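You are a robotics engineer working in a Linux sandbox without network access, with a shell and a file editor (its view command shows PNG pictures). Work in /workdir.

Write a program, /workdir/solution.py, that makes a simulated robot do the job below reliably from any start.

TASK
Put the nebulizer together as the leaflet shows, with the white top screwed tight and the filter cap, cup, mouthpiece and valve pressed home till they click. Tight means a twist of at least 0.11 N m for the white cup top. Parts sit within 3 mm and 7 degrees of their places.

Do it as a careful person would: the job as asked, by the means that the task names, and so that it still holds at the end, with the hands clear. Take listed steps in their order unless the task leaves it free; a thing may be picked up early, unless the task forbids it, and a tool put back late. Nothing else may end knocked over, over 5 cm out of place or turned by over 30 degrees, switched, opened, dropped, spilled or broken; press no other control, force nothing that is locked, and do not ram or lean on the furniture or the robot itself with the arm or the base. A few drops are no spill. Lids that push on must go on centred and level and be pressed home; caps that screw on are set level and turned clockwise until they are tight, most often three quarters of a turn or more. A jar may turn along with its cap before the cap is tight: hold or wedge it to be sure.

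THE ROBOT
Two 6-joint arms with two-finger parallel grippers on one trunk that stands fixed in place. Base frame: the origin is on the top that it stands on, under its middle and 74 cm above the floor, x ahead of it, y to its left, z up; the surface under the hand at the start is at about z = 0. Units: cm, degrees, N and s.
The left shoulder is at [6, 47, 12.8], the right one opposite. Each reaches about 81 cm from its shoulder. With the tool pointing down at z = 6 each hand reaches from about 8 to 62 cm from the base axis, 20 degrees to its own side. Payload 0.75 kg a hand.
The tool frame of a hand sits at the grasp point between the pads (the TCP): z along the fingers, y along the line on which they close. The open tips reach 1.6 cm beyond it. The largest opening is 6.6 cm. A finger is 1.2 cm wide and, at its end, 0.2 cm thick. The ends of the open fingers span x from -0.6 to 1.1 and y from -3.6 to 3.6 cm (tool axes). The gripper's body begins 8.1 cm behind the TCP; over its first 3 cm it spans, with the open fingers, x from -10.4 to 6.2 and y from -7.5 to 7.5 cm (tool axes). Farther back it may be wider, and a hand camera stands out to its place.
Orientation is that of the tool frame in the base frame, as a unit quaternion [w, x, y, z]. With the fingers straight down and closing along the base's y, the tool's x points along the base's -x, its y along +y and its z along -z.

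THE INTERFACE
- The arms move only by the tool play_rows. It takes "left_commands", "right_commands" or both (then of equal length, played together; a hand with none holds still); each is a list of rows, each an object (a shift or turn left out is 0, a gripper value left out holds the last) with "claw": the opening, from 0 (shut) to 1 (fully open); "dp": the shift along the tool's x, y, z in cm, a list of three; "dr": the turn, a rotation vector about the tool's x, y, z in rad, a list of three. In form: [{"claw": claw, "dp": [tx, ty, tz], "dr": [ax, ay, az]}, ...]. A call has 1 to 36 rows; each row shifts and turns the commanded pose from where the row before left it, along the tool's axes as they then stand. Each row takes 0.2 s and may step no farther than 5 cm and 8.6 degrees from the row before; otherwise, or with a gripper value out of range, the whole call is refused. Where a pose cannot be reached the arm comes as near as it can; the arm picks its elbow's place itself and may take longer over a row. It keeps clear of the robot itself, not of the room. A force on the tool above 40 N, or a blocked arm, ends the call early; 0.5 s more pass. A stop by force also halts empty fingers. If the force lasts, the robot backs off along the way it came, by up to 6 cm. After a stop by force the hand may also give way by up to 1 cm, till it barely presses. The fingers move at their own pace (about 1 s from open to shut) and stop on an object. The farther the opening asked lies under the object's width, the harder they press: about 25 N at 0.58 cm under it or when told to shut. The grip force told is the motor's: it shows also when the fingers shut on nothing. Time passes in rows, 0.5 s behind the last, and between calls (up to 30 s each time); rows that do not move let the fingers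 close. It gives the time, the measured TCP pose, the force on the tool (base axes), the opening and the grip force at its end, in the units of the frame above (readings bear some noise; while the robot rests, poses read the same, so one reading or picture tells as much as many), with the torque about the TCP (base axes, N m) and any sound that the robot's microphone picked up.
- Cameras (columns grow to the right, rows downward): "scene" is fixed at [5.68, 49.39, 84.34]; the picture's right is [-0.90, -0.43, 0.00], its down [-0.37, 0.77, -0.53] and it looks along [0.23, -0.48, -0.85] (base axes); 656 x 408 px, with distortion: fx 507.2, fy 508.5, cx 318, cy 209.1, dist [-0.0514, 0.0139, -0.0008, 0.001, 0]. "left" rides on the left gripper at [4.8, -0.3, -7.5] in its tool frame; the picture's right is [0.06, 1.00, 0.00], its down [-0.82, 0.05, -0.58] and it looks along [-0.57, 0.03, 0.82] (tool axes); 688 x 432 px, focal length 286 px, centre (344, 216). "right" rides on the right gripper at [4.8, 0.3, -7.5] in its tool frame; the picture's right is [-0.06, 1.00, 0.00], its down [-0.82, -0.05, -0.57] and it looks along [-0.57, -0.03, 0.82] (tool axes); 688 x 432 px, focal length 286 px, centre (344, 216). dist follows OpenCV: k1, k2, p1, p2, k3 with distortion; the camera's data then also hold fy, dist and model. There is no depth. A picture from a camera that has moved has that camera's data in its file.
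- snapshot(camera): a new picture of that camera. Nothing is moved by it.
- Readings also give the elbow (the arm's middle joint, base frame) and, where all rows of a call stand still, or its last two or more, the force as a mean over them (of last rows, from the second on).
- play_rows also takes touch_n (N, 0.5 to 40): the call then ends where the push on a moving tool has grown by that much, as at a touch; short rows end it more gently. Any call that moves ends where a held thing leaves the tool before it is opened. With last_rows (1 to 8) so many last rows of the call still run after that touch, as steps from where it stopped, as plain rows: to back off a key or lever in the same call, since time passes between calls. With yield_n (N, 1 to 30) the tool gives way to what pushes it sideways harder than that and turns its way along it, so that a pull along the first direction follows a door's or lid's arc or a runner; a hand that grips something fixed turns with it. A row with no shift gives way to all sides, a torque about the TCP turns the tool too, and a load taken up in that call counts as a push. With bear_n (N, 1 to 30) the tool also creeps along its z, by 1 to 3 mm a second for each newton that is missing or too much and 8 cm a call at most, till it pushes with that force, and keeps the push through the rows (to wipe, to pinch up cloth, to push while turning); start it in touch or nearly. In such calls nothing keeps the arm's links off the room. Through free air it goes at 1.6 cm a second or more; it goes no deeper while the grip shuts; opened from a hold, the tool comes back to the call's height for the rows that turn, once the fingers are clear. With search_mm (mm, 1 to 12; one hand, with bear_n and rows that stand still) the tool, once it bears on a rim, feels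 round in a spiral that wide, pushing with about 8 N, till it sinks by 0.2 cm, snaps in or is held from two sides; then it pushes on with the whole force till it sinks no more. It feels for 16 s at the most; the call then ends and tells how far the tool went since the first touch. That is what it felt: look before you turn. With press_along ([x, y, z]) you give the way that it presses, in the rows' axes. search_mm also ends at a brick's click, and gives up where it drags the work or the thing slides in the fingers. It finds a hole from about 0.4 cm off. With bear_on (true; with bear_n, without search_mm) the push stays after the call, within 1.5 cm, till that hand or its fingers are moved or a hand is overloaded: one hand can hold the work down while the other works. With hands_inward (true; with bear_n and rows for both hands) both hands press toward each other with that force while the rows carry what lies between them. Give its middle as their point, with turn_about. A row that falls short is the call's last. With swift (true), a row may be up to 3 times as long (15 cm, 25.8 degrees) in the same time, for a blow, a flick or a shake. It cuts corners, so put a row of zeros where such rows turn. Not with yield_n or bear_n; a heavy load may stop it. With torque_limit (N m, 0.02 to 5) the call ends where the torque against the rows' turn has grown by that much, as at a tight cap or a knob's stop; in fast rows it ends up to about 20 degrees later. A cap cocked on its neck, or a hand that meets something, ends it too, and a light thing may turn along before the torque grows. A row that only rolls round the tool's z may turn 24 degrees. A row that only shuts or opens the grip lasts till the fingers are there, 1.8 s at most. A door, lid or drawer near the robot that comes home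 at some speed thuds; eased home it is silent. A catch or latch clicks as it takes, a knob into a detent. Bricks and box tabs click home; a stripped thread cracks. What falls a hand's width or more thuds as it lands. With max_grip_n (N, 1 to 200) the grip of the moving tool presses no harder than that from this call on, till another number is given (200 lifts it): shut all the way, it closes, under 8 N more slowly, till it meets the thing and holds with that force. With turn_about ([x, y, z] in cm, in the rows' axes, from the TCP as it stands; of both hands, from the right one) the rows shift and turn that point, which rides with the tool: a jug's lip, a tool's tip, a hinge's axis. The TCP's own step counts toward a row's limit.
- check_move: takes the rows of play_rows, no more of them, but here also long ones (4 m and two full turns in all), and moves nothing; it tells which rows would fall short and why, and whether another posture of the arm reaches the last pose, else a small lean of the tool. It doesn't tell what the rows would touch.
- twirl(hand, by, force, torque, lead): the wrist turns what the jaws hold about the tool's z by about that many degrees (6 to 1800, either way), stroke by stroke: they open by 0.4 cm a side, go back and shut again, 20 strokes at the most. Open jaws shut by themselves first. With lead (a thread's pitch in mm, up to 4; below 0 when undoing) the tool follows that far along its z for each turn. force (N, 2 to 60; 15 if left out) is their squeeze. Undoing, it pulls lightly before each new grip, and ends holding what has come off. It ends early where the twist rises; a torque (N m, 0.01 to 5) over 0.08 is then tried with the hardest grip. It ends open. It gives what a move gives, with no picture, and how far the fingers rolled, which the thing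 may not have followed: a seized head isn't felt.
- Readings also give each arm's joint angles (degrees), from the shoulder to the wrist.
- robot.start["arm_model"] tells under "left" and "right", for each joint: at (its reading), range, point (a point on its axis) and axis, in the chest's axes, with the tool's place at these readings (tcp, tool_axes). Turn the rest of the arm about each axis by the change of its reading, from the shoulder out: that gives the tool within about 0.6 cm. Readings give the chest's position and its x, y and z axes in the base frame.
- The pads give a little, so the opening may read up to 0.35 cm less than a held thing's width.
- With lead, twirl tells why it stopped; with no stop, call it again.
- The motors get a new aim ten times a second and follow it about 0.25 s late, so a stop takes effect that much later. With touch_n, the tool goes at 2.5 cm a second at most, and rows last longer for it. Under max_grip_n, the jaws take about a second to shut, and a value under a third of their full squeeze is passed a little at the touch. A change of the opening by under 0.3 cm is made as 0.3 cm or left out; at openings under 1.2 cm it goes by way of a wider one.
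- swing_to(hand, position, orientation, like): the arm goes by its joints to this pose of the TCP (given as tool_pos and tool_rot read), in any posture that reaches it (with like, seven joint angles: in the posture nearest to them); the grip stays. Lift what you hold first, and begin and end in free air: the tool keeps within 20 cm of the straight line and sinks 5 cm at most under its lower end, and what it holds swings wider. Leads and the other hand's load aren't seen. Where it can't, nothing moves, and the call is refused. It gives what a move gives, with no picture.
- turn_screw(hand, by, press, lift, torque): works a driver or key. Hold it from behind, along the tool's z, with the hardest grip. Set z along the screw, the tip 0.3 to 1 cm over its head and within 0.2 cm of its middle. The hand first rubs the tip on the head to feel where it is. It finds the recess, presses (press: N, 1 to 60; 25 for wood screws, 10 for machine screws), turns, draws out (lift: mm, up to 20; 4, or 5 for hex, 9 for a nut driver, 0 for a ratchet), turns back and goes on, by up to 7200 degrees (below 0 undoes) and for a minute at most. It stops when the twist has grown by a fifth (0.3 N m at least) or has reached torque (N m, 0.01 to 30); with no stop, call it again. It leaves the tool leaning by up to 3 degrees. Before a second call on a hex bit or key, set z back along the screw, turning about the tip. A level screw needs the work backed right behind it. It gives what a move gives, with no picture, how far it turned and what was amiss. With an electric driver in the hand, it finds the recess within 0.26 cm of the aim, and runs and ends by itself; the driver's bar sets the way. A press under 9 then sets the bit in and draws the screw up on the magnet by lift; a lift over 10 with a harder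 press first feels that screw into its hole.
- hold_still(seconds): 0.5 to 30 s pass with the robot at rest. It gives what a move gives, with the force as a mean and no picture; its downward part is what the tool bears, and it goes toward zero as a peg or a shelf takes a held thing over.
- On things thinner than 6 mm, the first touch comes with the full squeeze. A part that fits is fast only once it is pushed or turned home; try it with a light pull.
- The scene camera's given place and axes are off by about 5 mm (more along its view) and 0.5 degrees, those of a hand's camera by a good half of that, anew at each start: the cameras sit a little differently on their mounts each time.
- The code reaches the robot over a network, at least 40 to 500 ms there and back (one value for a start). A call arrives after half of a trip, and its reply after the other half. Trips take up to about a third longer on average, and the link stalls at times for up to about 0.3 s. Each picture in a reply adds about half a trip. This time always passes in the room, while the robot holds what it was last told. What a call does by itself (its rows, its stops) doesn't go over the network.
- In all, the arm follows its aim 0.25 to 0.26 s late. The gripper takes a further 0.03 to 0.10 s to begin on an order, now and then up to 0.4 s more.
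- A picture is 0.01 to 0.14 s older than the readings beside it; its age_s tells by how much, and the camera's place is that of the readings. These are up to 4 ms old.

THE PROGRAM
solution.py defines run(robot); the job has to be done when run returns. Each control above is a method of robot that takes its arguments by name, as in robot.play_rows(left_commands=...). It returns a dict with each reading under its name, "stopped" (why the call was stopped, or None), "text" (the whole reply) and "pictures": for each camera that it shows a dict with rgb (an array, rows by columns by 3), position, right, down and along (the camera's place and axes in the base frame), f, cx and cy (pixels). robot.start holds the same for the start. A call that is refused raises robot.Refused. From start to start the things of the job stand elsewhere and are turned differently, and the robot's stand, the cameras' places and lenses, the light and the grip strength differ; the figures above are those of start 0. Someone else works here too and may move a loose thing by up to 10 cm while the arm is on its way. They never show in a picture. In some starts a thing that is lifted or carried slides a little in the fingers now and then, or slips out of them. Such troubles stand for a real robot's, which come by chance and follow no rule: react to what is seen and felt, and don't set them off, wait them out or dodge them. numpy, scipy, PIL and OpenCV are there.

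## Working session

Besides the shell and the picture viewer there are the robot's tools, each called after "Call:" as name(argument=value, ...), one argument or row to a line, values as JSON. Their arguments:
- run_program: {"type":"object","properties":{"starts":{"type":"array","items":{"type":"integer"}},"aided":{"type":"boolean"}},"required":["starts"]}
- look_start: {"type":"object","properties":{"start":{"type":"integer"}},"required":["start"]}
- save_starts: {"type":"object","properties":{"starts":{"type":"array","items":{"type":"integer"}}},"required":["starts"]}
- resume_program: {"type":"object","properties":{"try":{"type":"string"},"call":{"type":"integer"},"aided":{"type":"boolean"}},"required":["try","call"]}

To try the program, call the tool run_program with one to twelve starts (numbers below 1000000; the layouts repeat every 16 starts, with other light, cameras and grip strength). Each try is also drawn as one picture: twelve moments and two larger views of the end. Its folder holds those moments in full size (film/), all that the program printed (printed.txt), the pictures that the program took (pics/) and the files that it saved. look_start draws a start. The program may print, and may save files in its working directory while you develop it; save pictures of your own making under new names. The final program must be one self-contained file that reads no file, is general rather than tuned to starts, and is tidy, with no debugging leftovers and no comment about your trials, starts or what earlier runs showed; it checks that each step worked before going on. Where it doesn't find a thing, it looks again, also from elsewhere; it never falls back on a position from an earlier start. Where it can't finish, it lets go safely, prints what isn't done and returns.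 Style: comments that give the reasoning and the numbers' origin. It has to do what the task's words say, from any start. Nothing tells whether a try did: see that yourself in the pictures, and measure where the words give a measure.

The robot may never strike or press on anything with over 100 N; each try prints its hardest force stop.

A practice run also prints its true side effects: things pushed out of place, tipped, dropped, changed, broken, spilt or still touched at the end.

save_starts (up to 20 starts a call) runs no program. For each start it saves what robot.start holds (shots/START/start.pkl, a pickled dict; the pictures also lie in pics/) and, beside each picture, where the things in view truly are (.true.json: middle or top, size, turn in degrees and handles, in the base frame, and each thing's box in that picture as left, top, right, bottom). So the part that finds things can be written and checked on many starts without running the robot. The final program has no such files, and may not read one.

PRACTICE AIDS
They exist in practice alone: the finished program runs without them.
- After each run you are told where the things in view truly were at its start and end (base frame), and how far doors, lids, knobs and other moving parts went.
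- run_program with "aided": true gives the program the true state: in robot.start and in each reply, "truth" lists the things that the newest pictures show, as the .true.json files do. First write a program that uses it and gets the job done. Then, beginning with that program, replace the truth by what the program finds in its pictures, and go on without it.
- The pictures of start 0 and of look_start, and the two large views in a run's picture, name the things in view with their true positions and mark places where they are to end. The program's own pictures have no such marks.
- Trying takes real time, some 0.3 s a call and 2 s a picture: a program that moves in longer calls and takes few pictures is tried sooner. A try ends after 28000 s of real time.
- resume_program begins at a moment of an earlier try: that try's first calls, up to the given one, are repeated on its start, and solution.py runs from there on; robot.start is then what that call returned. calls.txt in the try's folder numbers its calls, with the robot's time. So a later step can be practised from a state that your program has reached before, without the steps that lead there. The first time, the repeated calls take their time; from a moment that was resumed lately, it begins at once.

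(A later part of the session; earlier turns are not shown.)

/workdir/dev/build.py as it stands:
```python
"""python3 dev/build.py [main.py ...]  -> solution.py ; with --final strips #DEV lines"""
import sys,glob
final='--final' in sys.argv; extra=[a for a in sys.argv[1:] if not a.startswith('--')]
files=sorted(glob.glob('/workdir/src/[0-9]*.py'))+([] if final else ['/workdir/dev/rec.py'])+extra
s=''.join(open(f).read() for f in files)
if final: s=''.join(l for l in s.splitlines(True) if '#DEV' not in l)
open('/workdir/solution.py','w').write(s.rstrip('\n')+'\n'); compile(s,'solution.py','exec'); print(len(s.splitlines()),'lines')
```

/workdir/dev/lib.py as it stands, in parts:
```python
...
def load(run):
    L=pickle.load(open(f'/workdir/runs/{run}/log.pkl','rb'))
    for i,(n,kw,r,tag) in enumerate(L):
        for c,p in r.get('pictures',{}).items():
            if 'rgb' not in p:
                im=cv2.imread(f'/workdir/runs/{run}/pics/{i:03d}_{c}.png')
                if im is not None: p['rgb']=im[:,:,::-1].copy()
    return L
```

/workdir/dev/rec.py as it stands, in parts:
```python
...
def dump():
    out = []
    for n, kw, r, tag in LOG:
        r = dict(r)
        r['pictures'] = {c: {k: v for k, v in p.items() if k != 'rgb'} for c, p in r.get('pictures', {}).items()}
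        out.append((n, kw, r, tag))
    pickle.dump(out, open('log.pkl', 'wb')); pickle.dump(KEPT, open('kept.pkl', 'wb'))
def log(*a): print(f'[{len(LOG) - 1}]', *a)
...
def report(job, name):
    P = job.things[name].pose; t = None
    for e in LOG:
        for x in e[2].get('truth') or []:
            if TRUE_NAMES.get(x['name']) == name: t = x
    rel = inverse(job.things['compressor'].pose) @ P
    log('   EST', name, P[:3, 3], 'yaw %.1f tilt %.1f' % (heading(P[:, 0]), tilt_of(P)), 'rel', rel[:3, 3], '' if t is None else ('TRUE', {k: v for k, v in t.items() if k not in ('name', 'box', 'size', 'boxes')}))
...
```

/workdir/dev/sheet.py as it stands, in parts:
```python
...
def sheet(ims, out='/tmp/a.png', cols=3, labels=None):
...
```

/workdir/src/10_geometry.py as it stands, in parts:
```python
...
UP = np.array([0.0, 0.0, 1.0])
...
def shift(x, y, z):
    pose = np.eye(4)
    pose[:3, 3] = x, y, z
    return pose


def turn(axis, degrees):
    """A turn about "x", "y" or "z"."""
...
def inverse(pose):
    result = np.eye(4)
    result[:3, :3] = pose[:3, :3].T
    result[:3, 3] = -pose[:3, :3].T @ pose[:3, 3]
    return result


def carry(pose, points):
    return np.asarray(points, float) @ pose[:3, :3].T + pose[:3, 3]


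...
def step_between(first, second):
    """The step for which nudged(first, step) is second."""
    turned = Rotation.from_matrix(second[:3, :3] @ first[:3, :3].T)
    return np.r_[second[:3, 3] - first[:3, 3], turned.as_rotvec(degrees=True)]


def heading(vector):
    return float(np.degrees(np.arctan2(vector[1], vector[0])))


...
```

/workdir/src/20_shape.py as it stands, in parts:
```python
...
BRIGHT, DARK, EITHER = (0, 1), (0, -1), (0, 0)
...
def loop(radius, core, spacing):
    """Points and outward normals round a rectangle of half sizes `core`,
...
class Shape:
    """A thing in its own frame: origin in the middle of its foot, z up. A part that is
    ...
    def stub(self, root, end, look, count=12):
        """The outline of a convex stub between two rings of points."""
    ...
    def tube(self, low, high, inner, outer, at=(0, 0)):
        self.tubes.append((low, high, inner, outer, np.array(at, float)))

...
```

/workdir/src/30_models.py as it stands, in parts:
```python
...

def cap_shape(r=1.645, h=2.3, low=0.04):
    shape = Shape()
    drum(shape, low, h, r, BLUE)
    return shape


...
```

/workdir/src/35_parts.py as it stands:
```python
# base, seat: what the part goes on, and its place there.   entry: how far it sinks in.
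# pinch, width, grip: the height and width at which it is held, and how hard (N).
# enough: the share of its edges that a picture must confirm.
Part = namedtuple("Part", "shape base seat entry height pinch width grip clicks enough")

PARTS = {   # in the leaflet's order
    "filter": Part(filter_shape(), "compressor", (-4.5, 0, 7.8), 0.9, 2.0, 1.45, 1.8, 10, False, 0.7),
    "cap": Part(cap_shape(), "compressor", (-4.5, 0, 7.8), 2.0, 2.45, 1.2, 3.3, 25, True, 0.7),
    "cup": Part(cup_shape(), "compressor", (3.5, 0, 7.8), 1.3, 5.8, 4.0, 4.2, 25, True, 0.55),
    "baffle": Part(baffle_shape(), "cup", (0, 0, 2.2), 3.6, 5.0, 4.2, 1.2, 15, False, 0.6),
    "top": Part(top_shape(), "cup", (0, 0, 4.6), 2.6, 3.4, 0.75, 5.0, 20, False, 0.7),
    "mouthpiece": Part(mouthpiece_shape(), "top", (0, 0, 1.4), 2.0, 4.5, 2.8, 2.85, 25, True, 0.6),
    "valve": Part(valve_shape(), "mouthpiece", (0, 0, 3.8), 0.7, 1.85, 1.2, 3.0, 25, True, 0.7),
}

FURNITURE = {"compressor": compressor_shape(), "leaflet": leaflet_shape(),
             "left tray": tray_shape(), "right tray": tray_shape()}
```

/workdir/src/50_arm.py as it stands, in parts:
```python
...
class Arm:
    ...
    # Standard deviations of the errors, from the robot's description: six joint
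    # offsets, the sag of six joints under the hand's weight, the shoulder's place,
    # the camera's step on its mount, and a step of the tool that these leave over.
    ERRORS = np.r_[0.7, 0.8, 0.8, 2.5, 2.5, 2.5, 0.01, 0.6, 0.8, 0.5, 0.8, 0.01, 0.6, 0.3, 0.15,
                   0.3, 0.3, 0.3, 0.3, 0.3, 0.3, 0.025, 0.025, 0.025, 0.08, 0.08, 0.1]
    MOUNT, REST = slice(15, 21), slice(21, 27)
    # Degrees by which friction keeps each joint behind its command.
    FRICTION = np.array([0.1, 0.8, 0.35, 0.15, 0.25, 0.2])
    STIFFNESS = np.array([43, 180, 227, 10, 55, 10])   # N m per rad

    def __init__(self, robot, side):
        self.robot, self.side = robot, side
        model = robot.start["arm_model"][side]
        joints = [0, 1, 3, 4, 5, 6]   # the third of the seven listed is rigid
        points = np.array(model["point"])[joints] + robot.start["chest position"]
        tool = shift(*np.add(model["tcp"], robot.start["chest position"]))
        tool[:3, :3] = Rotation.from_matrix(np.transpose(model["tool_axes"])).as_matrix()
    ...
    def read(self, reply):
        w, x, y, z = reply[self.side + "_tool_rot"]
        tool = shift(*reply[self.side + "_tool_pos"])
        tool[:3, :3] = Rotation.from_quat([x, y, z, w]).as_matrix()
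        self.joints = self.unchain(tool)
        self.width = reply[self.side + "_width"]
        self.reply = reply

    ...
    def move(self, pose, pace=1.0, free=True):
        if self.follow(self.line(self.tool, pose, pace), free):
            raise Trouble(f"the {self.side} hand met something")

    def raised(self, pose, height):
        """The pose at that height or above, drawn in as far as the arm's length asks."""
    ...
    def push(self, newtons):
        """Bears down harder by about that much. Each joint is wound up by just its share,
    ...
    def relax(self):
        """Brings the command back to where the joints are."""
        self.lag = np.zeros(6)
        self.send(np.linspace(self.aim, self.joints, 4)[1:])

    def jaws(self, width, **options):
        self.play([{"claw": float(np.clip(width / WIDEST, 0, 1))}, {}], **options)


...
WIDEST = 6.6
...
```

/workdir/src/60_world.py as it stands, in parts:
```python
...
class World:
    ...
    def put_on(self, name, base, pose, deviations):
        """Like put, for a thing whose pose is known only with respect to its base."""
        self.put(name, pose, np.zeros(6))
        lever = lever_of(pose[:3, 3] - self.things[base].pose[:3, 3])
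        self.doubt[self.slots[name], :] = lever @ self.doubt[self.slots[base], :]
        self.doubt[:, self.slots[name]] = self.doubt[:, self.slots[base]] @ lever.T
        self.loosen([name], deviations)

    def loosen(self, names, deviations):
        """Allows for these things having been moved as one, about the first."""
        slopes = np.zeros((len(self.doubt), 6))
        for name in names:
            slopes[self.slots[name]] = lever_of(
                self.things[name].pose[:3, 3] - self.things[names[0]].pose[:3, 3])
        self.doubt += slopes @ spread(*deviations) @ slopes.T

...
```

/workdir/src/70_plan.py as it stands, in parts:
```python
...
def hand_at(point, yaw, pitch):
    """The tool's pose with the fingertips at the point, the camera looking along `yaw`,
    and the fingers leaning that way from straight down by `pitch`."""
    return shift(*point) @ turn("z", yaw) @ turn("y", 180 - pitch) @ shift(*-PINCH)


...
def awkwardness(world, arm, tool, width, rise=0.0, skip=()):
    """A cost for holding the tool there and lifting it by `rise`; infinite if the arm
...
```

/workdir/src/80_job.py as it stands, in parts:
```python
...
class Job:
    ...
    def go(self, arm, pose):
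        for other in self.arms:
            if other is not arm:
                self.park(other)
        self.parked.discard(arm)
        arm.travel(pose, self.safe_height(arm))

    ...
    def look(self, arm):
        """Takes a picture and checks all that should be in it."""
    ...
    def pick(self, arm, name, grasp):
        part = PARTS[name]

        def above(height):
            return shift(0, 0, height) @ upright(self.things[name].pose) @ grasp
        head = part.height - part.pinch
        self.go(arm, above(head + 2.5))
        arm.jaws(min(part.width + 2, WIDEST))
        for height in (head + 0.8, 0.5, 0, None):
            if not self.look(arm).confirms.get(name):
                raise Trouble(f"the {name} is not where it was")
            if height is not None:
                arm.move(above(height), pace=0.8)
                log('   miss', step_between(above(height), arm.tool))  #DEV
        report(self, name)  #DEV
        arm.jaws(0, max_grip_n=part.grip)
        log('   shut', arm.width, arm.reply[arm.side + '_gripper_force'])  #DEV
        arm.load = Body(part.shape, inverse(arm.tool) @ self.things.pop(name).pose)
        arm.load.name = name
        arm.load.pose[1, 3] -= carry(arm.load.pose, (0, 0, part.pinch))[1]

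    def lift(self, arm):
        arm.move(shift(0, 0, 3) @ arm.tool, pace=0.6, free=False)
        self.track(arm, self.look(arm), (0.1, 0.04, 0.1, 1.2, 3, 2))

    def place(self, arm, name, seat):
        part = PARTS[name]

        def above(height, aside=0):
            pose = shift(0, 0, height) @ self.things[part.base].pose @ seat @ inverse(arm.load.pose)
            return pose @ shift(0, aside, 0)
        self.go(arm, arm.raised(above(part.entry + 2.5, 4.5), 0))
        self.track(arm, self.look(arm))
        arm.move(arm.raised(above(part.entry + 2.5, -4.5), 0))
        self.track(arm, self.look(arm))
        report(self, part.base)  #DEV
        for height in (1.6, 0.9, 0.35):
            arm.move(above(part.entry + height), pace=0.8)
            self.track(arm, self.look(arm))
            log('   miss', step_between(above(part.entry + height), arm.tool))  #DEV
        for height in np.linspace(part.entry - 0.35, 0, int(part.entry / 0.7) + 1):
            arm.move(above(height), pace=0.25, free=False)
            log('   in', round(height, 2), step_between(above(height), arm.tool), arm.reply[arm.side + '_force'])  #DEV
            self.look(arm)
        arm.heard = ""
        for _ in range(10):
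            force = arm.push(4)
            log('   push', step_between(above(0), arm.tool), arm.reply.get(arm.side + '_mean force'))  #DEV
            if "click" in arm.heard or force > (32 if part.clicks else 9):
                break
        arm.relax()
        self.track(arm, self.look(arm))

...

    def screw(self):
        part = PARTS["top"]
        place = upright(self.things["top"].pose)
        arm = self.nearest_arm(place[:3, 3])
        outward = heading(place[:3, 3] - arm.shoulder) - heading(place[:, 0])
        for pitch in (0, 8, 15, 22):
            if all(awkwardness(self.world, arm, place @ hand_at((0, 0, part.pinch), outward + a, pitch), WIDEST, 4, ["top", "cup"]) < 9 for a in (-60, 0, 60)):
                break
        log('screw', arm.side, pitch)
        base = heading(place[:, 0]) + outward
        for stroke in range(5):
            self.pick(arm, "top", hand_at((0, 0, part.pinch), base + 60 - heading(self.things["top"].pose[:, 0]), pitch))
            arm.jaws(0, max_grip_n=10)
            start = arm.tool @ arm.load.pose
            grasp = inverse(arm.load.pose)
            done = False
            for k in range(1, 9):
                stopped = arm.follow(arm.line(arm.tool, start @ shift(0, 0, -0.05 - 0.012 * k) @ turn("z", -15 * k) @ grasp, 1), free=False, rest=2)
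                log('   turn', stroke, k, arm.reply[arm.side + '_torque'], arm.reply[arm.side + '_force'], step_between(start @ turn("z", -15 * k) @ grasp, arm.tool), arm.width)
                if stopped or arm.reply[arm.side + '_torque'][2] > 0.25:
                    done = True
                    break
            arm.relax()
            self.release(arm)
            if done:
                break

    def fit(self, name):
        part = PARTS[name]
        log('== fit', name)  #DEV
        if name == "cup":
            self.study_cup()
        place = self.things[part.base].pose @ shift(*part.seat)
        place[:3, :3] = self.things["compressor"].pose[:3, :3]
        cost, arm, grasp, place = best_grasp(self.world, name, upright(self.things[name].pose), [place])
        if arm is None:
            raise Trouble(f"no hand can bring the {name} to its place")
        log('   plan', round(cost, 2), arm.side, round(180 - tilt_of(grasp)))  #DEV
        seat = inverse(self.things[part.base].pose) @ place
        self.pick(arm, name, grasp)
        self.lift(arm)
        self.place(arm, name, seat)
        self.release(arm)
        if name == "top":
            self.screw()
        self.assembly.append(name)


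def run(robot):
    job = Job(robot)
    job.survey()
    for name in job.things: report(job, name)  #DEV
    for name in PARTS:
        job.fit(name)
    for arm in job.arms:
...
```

View /tmp/a.png

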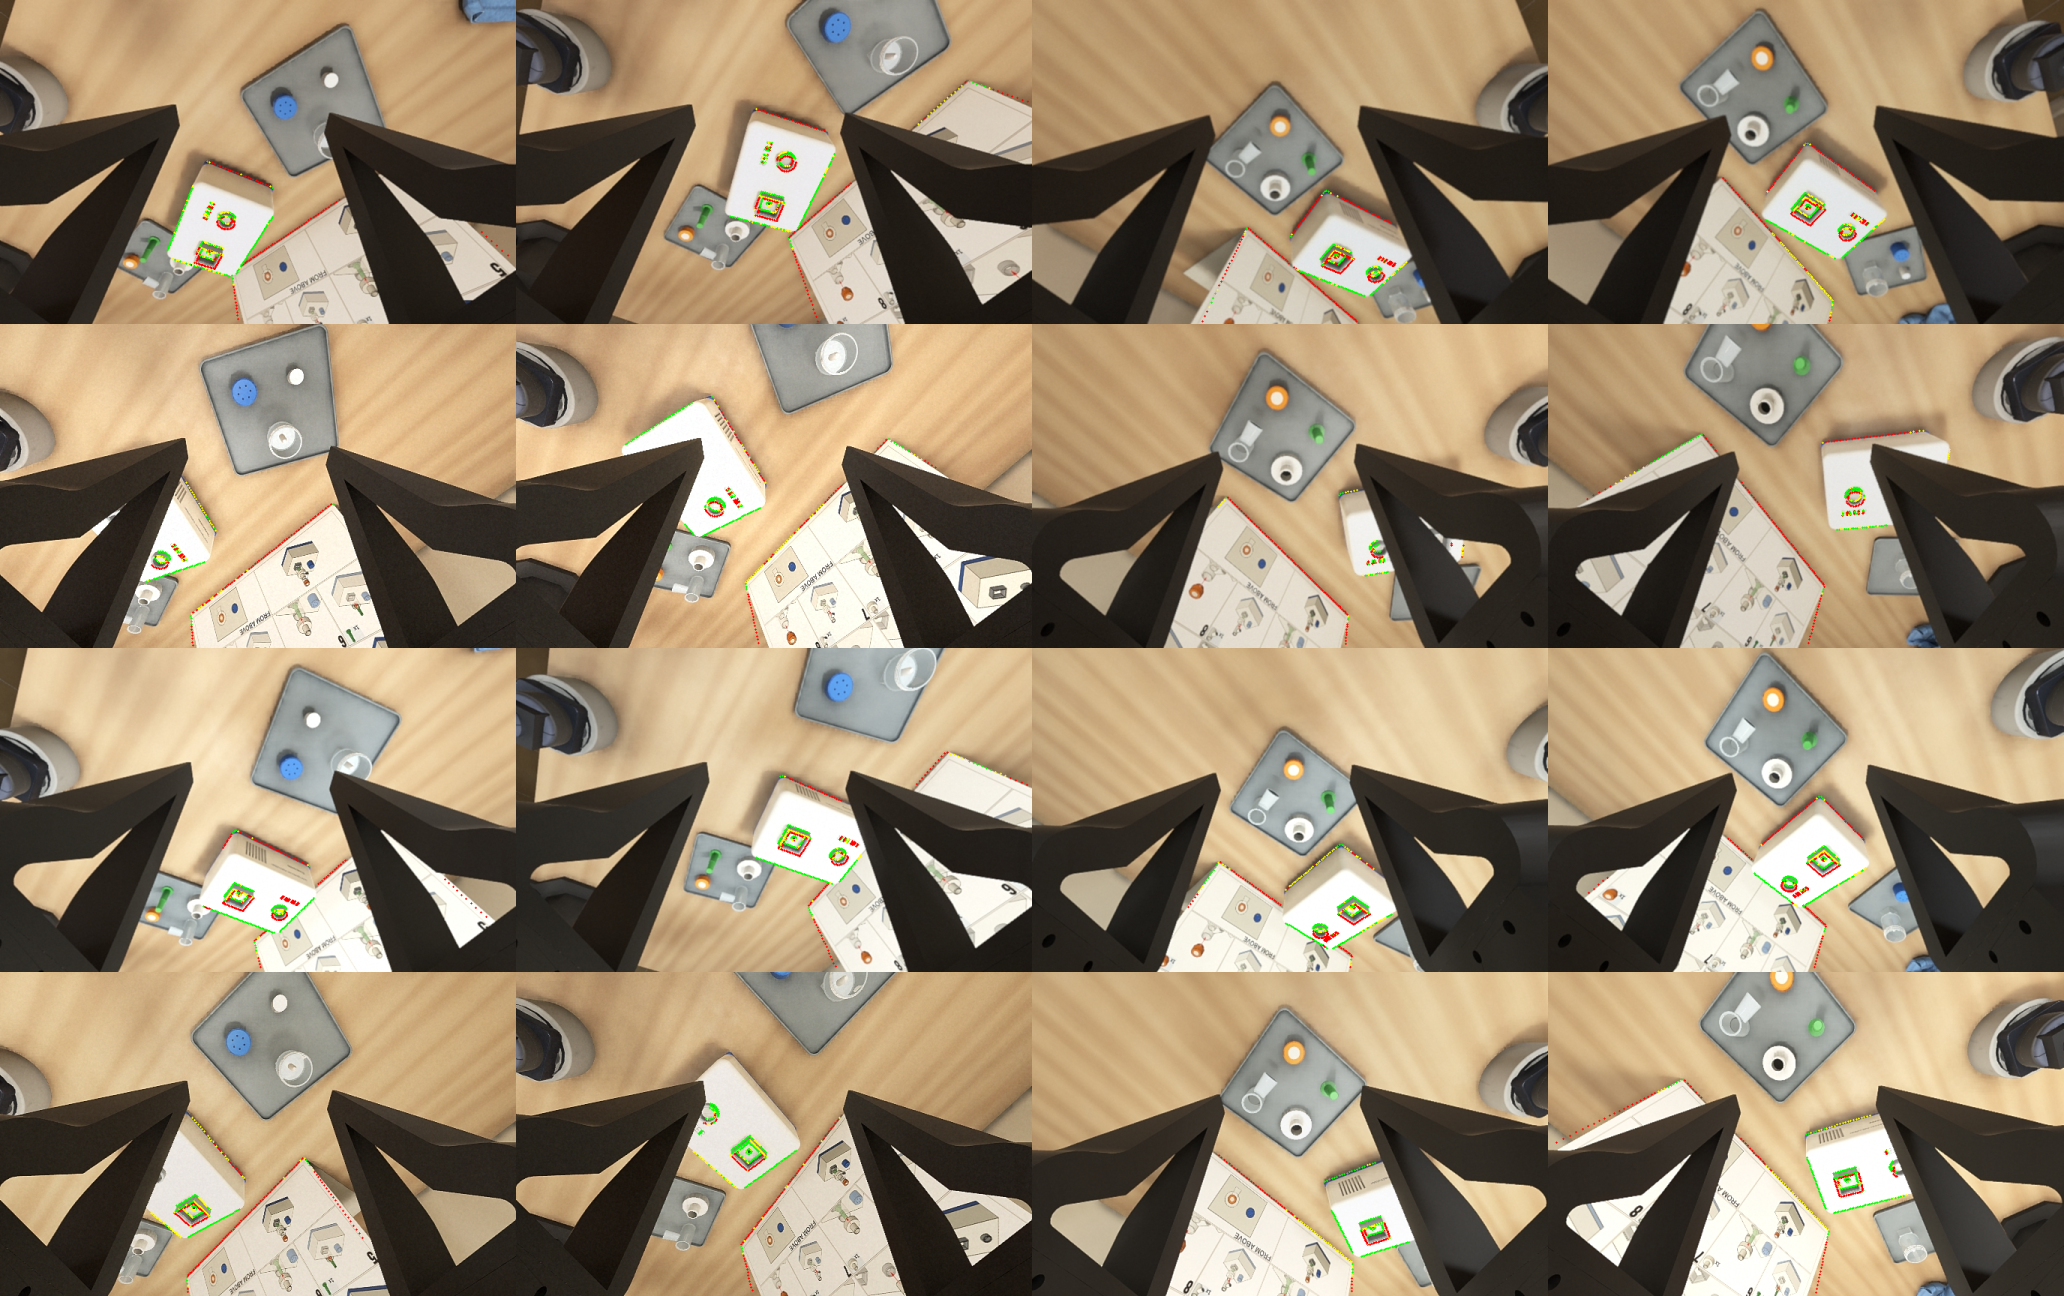

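```bash
cd /workdir && ls runs/006_start3/pics/*.png | wc -l; ls runs/006_start3/pics/*.png | xargs -n1 basename | tr '\n' ' '; df -h /workdir | tail -1; head -8 runs/006_start3/calls.txt | cut -c1-150
python3 - <<'E'
s=open('/workdir/dev/rec.py').read()
s=s.replace("{c: {k: v for k, v in p.items() if k != 'rgb'} for c, p in r.get('pictures', {}).items()}","{c: {**{k: v for k, v in p.items() if k != 'rgb'}, 'jpg': cv2.imencode('.jpg', p['rgb'], [cv2.IMWRITE_JPEG_QUALITY, 97, cv2.IMWRITE_JPEG_SAMPLING_FACTOR, cv2.IMWRITE_JPEG_SAMPLING_FACTOR_444])[1]} for c, p in r.get('pictures', {}).items()}")
open('/workdir/dev/rec.py','w').write(s)
s=open('/workdir/dev/lib.py').read()
a=s.index("            if 'rgb' not in p:")
s=s[:a]+"""            if 'jpg' in p: p['rgb']=cv2.imdecode(p['jpg'],1)
    return L
"""
open('/workdir/dev/lib.py','w').write(s)
E
rm /tmp/a.png
```

```text
68
000_left.png 000_right.png 000_scene.png 004_right.png 007_right.png 009_right.png 012_right.png 016_left.png 019_left.png 022_left.png 026_left.png 028_left.png 031_left.png 033_left.png 037_left.png 040_left.png 042_left.png 045_left.png 047_left.png 049_left.png 052_left.png 054_left.png 059_left.png 061_left.png 064_left.png 068_left.png 070_left.png 073_left.png 075_left.png 079_left.png 081_left.png 084_left.png 086_left.png 088_left.png 090_left.png 093_left.png 095_left.png 098_left.png 110_left.png 112_left.png 114_left.png 117_left.png 119_left.png 123_left.png 125_left.png 127_left.png 129_left.png 133_left.png 135_left.png 137_left.png 140_left.png 142_left.png 144_left.png 146_left.png 148_left.png 162_left.png 164_left.png 166_left.png 171_right.png 173_right.png 175_right.png 178_right.png 181_right.png 183_right.png 186_right.png 188_right.png 190_right.png 192_right.png /dev/vda        252G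  2.0G   80G   3% /
1 5.5 s play_rows
2 9.4 s play_rows
3 9.7 s snapshot
4 16.2 s play_rows
5 16.4 s snapshot
6 19.9 s play_rows
7 20.1 s snapshot
8 26.8 s play_rows
```

```bash
cd /workdir && cat > /tmp/z.py <<'E'
import sys; sys.path.insert(0,'/workdir/dev')
from sheet import *
fs=['031_left','042_left','052_left','079_left','133_left','162_left','166_left','183_right']
sheet([cv2.imread(f'/workdir/runs/006_start3/pics/{f}.png')[:300,150:550,::-1] for f in fs],cols=4,labels=fs)
E
python3 /tmp/z.py
```

```text
(no output)
```

View /tmp/a.png

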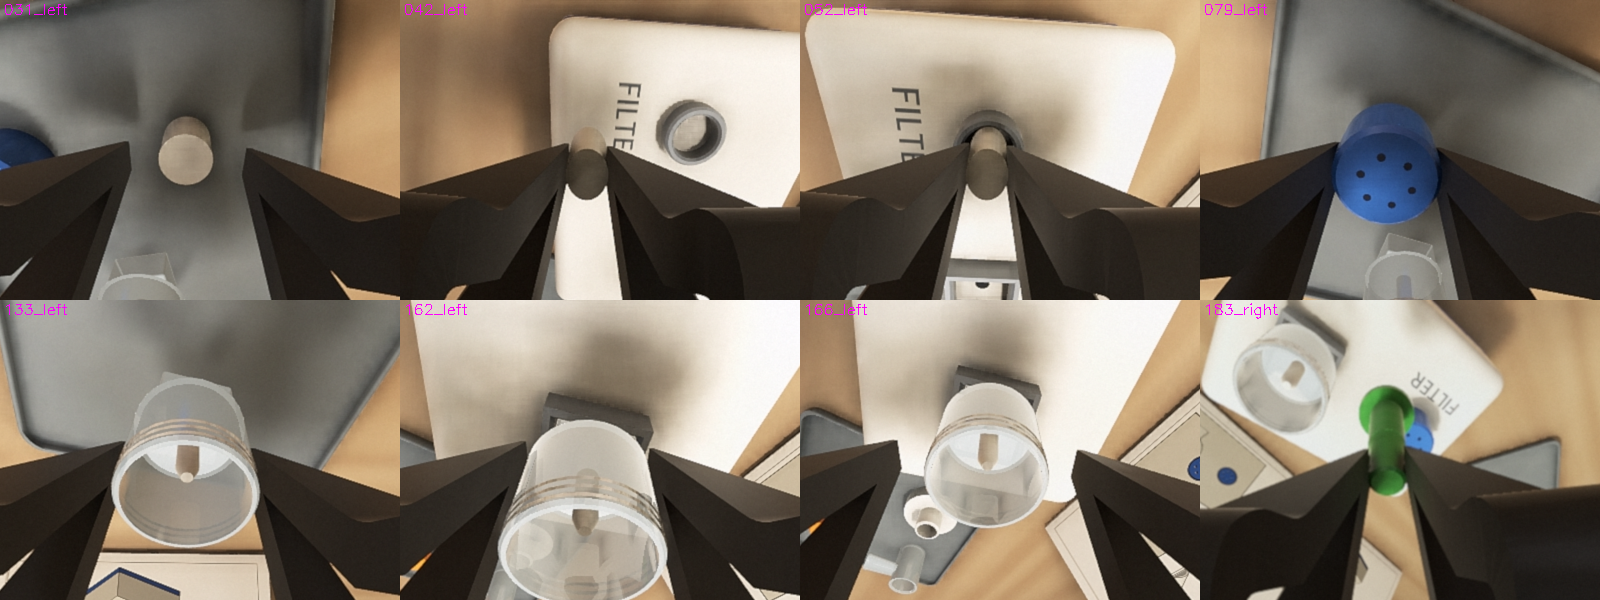

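```bash
cd /workdir && python3 - <<'E'
s=open('src/50_arm.py').read()
s=s.replace("[43, 180, 227, 10, 55, 10]","[43, 265, 227, 10, 45, 10]")
open('src/50_arm.py','w').write(s)
s=open('src/30_models.py').read()
s=s.replace('''def cap_shape(''','''def squeezed_filter_shape(width):
    """Between the fingers the felt is oval, and it lies in the hand's shadow."""
    shape = Shape()
    oval = loop(0.9, (0, 0), 0.1)[0] * (1, min(width / 1.8, 1), 1)
    shape.stub(oval + UP, oval + 2 * UP, EITHER, 4)
    shape.stub(oval + UP, oval, EITHER, 4)
    shape.tube(0, 2, -1, 0.6)
    return shape


def cap_shape(''')
open('src/30_models.py','w').write(s)
s=open('src/35_parts.py').read()
s=s.replace("1.45, 1.8, 10,","1.4, 1.8, 6,").replace("(0, 0, 2.2), 3.6, 5.0, 4.2","(0, 0, 2.0), 3.8, 5.0, 4.3")
open('src/35_parts.py','w').write(s)
s=open('src/80_job.py').read()
s=s.replace('''            if "click" in arm.heard or force > (32 if part.clicks else 9):''','''            if "snap" in arm.heard or force > 9:''')
s=s.replace("force = arm.push(4)","force = arm.push(3)")
s=s.replace('''        arm.load.name = name
''','''        arm.load.name = name
        if name == "filter":
            arm.load.shape = squeezed_filter_shape(arm.width)
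            self.twist = heading(inverse(arm.load.pose)[:, 0])
            arm.load.pose = arm.load.pose @ turn("z", self.twist)
''')
s=s.replace('''        self.lift(arm)
''','''        if name == "filter":
            seat = seat @ turn("z", self.twist)
        self.lift(arm)
''')
s=s.replace('''        if name == "top":
            self.screw()
''','''        if name == "top":
            self.screw()
        if name == "cap":
            self.assembly.remove("filter")
            del self.things["filter"]
        if part.clicks:
            if "snap" not in arm.heard:
                self.press(name)
            place = self.things[part.base].pose @ seat
            self.world.put_on(name, part.base, place, (0.02, 0.02, 0.05, 0.2, 0.2, 2))
''')
s=s.replace('''    def screw(self):''','''    def press(self, name):
        part = PARTS[name]
        width, depth = {"cup": (2.8, 0.8), "mouthpiece": (1.4, 0.7)}.get(name, (1.3, 0))
        rim = carry(self.things[name].pose, (0, 0, part.height))
        cost, arm, yaw, pitch = min(
            ((awkwardness(self.world, arm, hand_at(rim, yaw, pitch), width, 1.5, [name]) + (pitch / 12) ** 2, arm, yaw, pitch)
             for arm in self.arms for yaw in range(0, 360, 20) for pitch in (0, 8, 16, 24, 32)), key=lambda option: option[0])
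        log('press', name, arm.side, pitch, cost)  #DEV

        def above(height):
            rim = carry(self.things[name].pose, (0, 0, part.height + height))
            return hand_at(rim, yaw, pitch) @ shift(-0.05, 0, depth - 0.1)
        self.go(arm, arm.raised(above(depth + 2.5), 0))
        self.look(arm)
        arm.jaws(width, max_grip_n=200)
        for height in (1.2, 0.5):
            arm.move(above(depth + height), pace=0.6)
            self.look(arm)
            log('   miss', step_between(above(depth + height), arm.tool))  #DEV
        arm.heard = ""
        arm.move(above(0), pace=0.3)
        for _ in range(14):
            force = arm.push(4)
            log('   push', step_between(above(0), arm.tool), arm.reply.get(arm.side + '_mean force'), arm.width)  #DEV
            if "snap" in arm.heard or force > 33:
                break
        self.look(arm)
        arm.relax()
        arm.move(arm.raised(above(depth + 1.5), 0), pace=0.6, free=False)
        self.world.loosen([name], (0.1, 0.1, 0.2, 2, 2, 2))
        self.world.loosen(self.assembly + [name], (0.1, 0.1, 0, 0, 0, 0.5))
        arm.jaws(WIDEST)
        self.look(arm)
        report(self, name)  #DEV

    def screw(self):''')
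open('src/80_job.py','w').write(s)
E
python3 dev/build.py
```

```text
1359 lines
```

Call:
run_program(
  starts=[3,11],
  aided=true,
)

```text
start 3: the program ran to its end; ended at 373 s after 246 calls; force stops 0; side effects: none; picture: runs/007_start3/film.png
truly, at the start (base frame, cm): nebulizer compressor middle [34.4, 2.5, 4.6], turned -73.0 degrees; air filter middle [31.0, 30.8, 1.4], turned -107.0 degrees; green baffle middle [28.8, -14.0, 2.9], turned -90.0 degrees; blue filter cap middle [28.9, 24.1, 1.6], turned -107.0 degrees; nebulizer cup middle [36.6, 25.4, 3.3], turned -107.0 degrees; white cup top middle [36.3, -14.3, 2.1], turned -90.0 degrees; clear mouthpiece middle [35.4, -22.0, 2.7], turned -90.0 degrees; orange valve middle [28.2, -21.5, 1.3], turned -90.0 degrees; gray peg tray middle [32.9, -18.0, 1.0], turned -90.0 degrees; small gray tray middle [33.3, 26.4, 0.6], turned -107.0 degrees; nebulizer leaflet middle [58.4, 9.2, 13.3], turned -94.0 degrees
truly, at the end (base frame, cm): nebulizer compressor middle [34.2, 2.3, 4.6], turned -74.0 degrees; green baffle middle [35.1, -1.1, 12.3], turned -93.0 degrees; blue filter cap middle [32.9, 6.6, 9.0], turned -179.0 degrees; nebulizer cup middle [35.1, -1.1, 10.7], turned -164.0 degrees; white cup top middle [35.1, -1.1, 14.8], turned -124.0 degrees; clear mouthpiece middle [35.4, -22.0, 2.7], turned -90.0 degrees; orange valve middle [28.2, -21.5, 1.3], turned -90.0 degrees; blue pajama top middle [33.7, 56.9, 3.0], its own corners (two of the hem, then the upper outer ends) [[36.2, 57.9, 1.2], [33.9, 58.7, 0.1], [27.5, 65.5, 0.1], [36.7, 47.0, 1.6]], the middle of its top edge [28.6, 54.9, 0.2], 22% lying open; gray peg tray middle [32.8, -18.0, 1.0], turned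 -90.0 degrees; nebulizer leaflet middle [58.4, 9.2, 13.3], turned -94.0 degrees; small gray tray middle [33.3, 26.4, 0.6], turned -107.0 degrees
ack 0.82 [-0.    0.01 -0.01 -0.09 -0.1   0.01] w 4.9 17.6
[222]    EST cup [35.64 -1.01  7.72] yaw 16.1 tilt 0.2 rel [ 3.5  -0.01  7.73] ('TRUE', {'centre': [35.2, -1.1, 10.7], 'yaw': -164.0, 'tilt': 0, 'foot_top_z': [7.8, 13.6]})
[224]    look right compr=0.90/0 left =0.97/1 cup=0.88/1
[224]    track 0.89 [ 0.    0.    0.01 -0.05  0.12  0.01] w 4.9 18.1
[224]    miss [ 0.19 -0.01 -0.93 -0.81  0.49  0.01]
[226]    look right compr=0.87/0 left =1.00/1 cup=0.88/0
[226]    track 0.91 [ 0.   -0.    0.   -0.01  0.02  0.  ] w 4.9 18.4
[226]    miss [ 0.06  0.06 -0.26 -0.37  0.13  0.04]
[228]    look right compr=0.81/0 left =0.99/1
[228]    track 0.86 [-0.01  0.   -0.   -0.04 -0.16  0.01] w 4.9 17.5
[228]    miss [-0.13  0.12 -0.12  0.15  0.14 -0.33]
[229]    in 2.25 [-0.11  0.08 -0.05  0.27  0.16 -0.29] [10.1, 18.2, 3.8]
[230]    look right compr=0.82/0 left =0.97/1
[231]    in 1.5 [-0.03  0.06 -0.07  0.12 -0.06 -0.35] [8.2, 16.7, 3.3]
[232]    look right compr=0.80/0 left =0.97/0
[233]    in 0.75 [-0.01  0.02 -0.04  0.11 -0.08 -0.13] [9.4, 16.0, 5.3]
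[234]    look right compr=0.79/1 left =0.93/0
[235]    in 0.0 [ 0.    0.    0.7   0.66 -0.57 -0.24] [1.5, 2.3, 8.0]
[236]    look right compr=0.80/0 left =0.95/0
[237]    push [-0.    0.    0.69  0.75 -0.51 -0.21] [1.36, 2.43, 10.86]
[239]    look right compr=0.79/0 left =0.98/0
[239]    track 0.84 [ 0.01 -0.   -0.01 -0.    0.12  0.01] w 4.9 18.0
[241]    look right compr=0.77/0 left =1.00/0 cap=0.69/1 top=0.80/0
[243]    look right compr=0.88/0 left =0.94/1 cap=0.52/1 top=0.71/0
[243]    EST top [35.58 -0.97 13.03] yaw -34.2 tilt 0.7 rel [ 3.45 -0.03 13.03] ('TRUE', {'centre': [35.1, -1.1, 14.8], 'yaw': -124.0, 'tilt': 0, 'foot_top_z': [13.1, 16.5]})
[243] screw right 8
[246]    look right compr=0.88/2 left =0.96/3 cap=0.63/0 top=0.41/2
Traceback (most recent call last):
  File "solution.py", line 1356, in run
    try: main(Rec(robot))
         ~~~~^^^^^^^^^^^^
  File "solution.py", line 1318, in run
    job.fit(name)
    ~~~~~~~^^^^^^
  File "solution.py", line 1301, in fit
    self.screw()
    ~~~~~~~~~~^^
  File "solution.py", line 1266, in screw
    self.pick(arm, "top", hand_at((0, 0, part.pinch), base + 60 - heading(self.things["top"].pose[:, 0]), pitch))
    ~~~~~~~~~^^^^^^^^^^^^^^^^^^^^^^^^^^^^^^^^^^^^^^^^^^^^^^^^^^^^^^^^^^^^^^^^^^^^^^^^^^^^^^^^^^^^^^^^^^^^^^^^^^^^
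  File "solution.py", line 1161, in pick
    raise Trouble(f"the {name} is not where it was")
<run_path>.Trouble: the top is not where it was

start 11: the program ran to its end; ended at 366 s after 247 calls; force stops 0; side effects: none; picture: runs/007_start11/film.png
truly, at the start (base frame, cm): nebulizer compressor middle [27.5, 3.4, 4.6], turned -18.0 degrees; air filter middle [23.4, 32.2, 1.4], turned -101.0 degrees; green baffle middle [22.0, -18.3, 2.9], turned -82.0 degrees; blue filter cap middle [22.1, 25.3, 1.6], turned -101.0 degrees; nebulizer cup middle [29.6, 27.4, 3.3], turned -101.0 degrees; white cup top middle [29.5, -17.5, 2.1], turned -82.0 degrees; clear mouthpiece middle [29.6, -25.3, 2.7], turned -82.0 degrees; orange valve middle [22.4, -25.8, 1.3], turned -82.0 degrees; gray peg tray middle [26.5, -21.7, 1.0], turned -82.0 degrees; nebulizer leaflet middle [53.2, -3.7, 13.3], turned -89.0 degrees; small gray tray middle [26.2, 28.1, 0.6], turned -101.0 degrees
truly, at the end (base frame, cm): nebulizer compressor middle [27.5, 3.4, 4.6], turned -18.0 degrees; green baffle middle [30.8, 2.4, 12.3], turned -50.0 degrees; blue filter cap middle [23.2, 4.8, 9.0], turned 179.0 degrees; nebulizer cup middle [30.9, 2.4, 10.7], turned -109.0 degrees; white cup top middle [30.9, 2.4, 14.8], turned -103.0 degrees; clear mouthpiece middle [29.6, -25.3, 2.7], turned -82.0 degrees; orange valve middle [22.4, -25.8, 1.3], turned -82.0 degrees; nebulizer leaflet middle [53.2, -3.7, 13.3], turned -89.0 degrees; gray peg tray middle [26.5, -21.7, 1.0], turned -82.0 degrees; small gray tray middle [26.2, 28.1, 0.6], turned -101.0 degrees
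rack 0.76 [-0.    0.    0.01 -0.03  0.02  0.  ] w 4.75 18.7
[221]    miss [ 0.13  0.16 -1.03 -0.75  0.13  0.16]
[223]    look right compr=0.94/0 left =0.99/0 cap=0.72/0 cup=0.95/0
[223]    track 0.78 [-0.    0.    0.   -0.01  0.02  0.  ] w 4.75 19.0
[223]    miss [ 0.08  0.06 -0.5  -0.54  0.15 -0.35]
[225]    look right compr=0.91/0 left =0.97/0 cap=0.72/0 cup=0.94/0
[225]    track 0.74 [-0.01 -0.01  0.    0.08 -0.09 -0.01] w 4.75 19.3
[225]    miss [-0.05  0.03 -0.19 -0.22  0.09 -0.07]
[226]    in 2.25 [-0.01 -0.02 -0.1  -0.18 -0.05 -0.04] [10.2, 22.3, 5.5]
[227]    look right compr=0.89/0 left =0.97/0 cap=0.72/0
[228]    in 1.5 [-0.02  0.02 -0.04 -0.06  0.01  0.08] [9.6, 22.5, 4.6]
[229]    look right compr=0.94/0 left =1.00/0 cap=0.72/0
[230]    in 0.75 [-0.   -0.06 -0.05 -0.18 -0.06  0.06] [8.9, 21.2, 2.0]
[231]    look right compr=0.82/2 left =0.99/0 cap=0.78/0
[232]    in 0.0 [-0.   -0.04  0.7   0.55 -0.28 -0.02] [7.6, 16.7, 8.0]
[233]    look right compr=0.77/1 left =0.98/0 cap=0.75/0
[234]    push [-0.   -0.05  0.69  0.49 -0.46 -0.02] [5.59, 10.07, 5.8]
[235]    push [-0.01 -0.05  0.69  0.71 -0.59 -0.02] [9.08, 18.16, 10.99]
[237]    look right compr=0.78/1 left =1.00/0 cap=0.78/0
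[237]    track 0.75 [-0.    0.   -0.   -0.08  0.09  0.01] w 4.75 18.6
[239]    look right compr=0.81/0 left =1.00/0 cap=0.74/0 top=0.91/0
[241]    look right compr=0.90/0 left =0.98/0 cap=0.65/0 top=0.79/0
[241]    EST top [30.75  3.01 13.07] yaw -27.5 tilt 0.5 rel [ 3.5   0.03 13.05] ('TRUE', {'centre': [30.9, 2.4, 14.8], 'yaw': -103.0, 'tilt': 0, 'foot_top_z': [13.1, 16.5]})
[241] screw left 0
[245]    look left right=1.00/0 compr=1.00/1 mouth=0.95/0 left =1.00/0 top=0.76/0
[246]    miss [-0.03 -0.1  -1.01  1.13  0.64 -0.03]
[247]    look left right=1.00/0 compr=1.00/0 left =0.99/0 top=0.68/0
Traceback (most recent call last):
  File "solution.py", line 1356, in run
    try: main(Rec(robot))
         ~~~~^^^^^^^^^^^^
  File "solution.py", line 1318, in run
    job.fit(name)
    ~~~~~~~^^^^^^
  File "solution.py", line 1301, in fit
    self.screw()
    ~~~~~~~~~~^^
  File "solution.py", line 1266, in screw
    self.pick(arm, "top", hand_at((0, 0, part.pinch), base + 60 - heading(self.things["top"].pose[:, 0]), pitch))
    ~~~~~~~~~^^^^^^^^^^^^^^^^^^^^^^^^^^^^^^^^^^^^^^^^^^^^^^^^^^^^^^^^^^^^^^^^^^^^^^^^^^^^^^^^^^^^^^^^^^^^^^^^^^^^
  File "solution.py", line 1161, in pick
    raise Trouble(f"the {name} is not where it was")
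<run_path>.Trouble: the top is not where it was
```

```bash
cd /workdir && ls . src dev runs && wc -l src/*.py
```

```text
.:
dev
pics
runs
shots
solution.py
src
start0

dev:
a2.py
a3.py
a4.py
ba.py
base.py
build.py
e1.py
e2.py
e3.py
f1.py
f2.py
f3.py
f4.py
f5.py
f6.py
f7.py
f8.py
k1.py
k2.py
kin.pkl
lib.py
models_v0.py
o1.py
p1.py
poses2.pkl
rec.py
sheet.py
show.py
t1.py
vision_v0.py

runs:
002_start3
003_start3
004_start11
004_start3
004_start4
004_start8
005_start13
006_start11
006_start3
007_start11
007_start3

src:
10_geometry.py
20_shape.py
30_models.py
35_parts.py
40_vision.py
50_arm.py
60_world.py
70_plan.py
80_job.py
   70 src/10_geometry.py
  151 src/20_shape.py
  162 src/30_models.py
   19 src/35_parts.py
  173 src/40_vision.py
  209 src/50_arm.py
  160 src/60_world.py
   76 src/70_plan.py
  300 src/80_job.py
 1320 total
```

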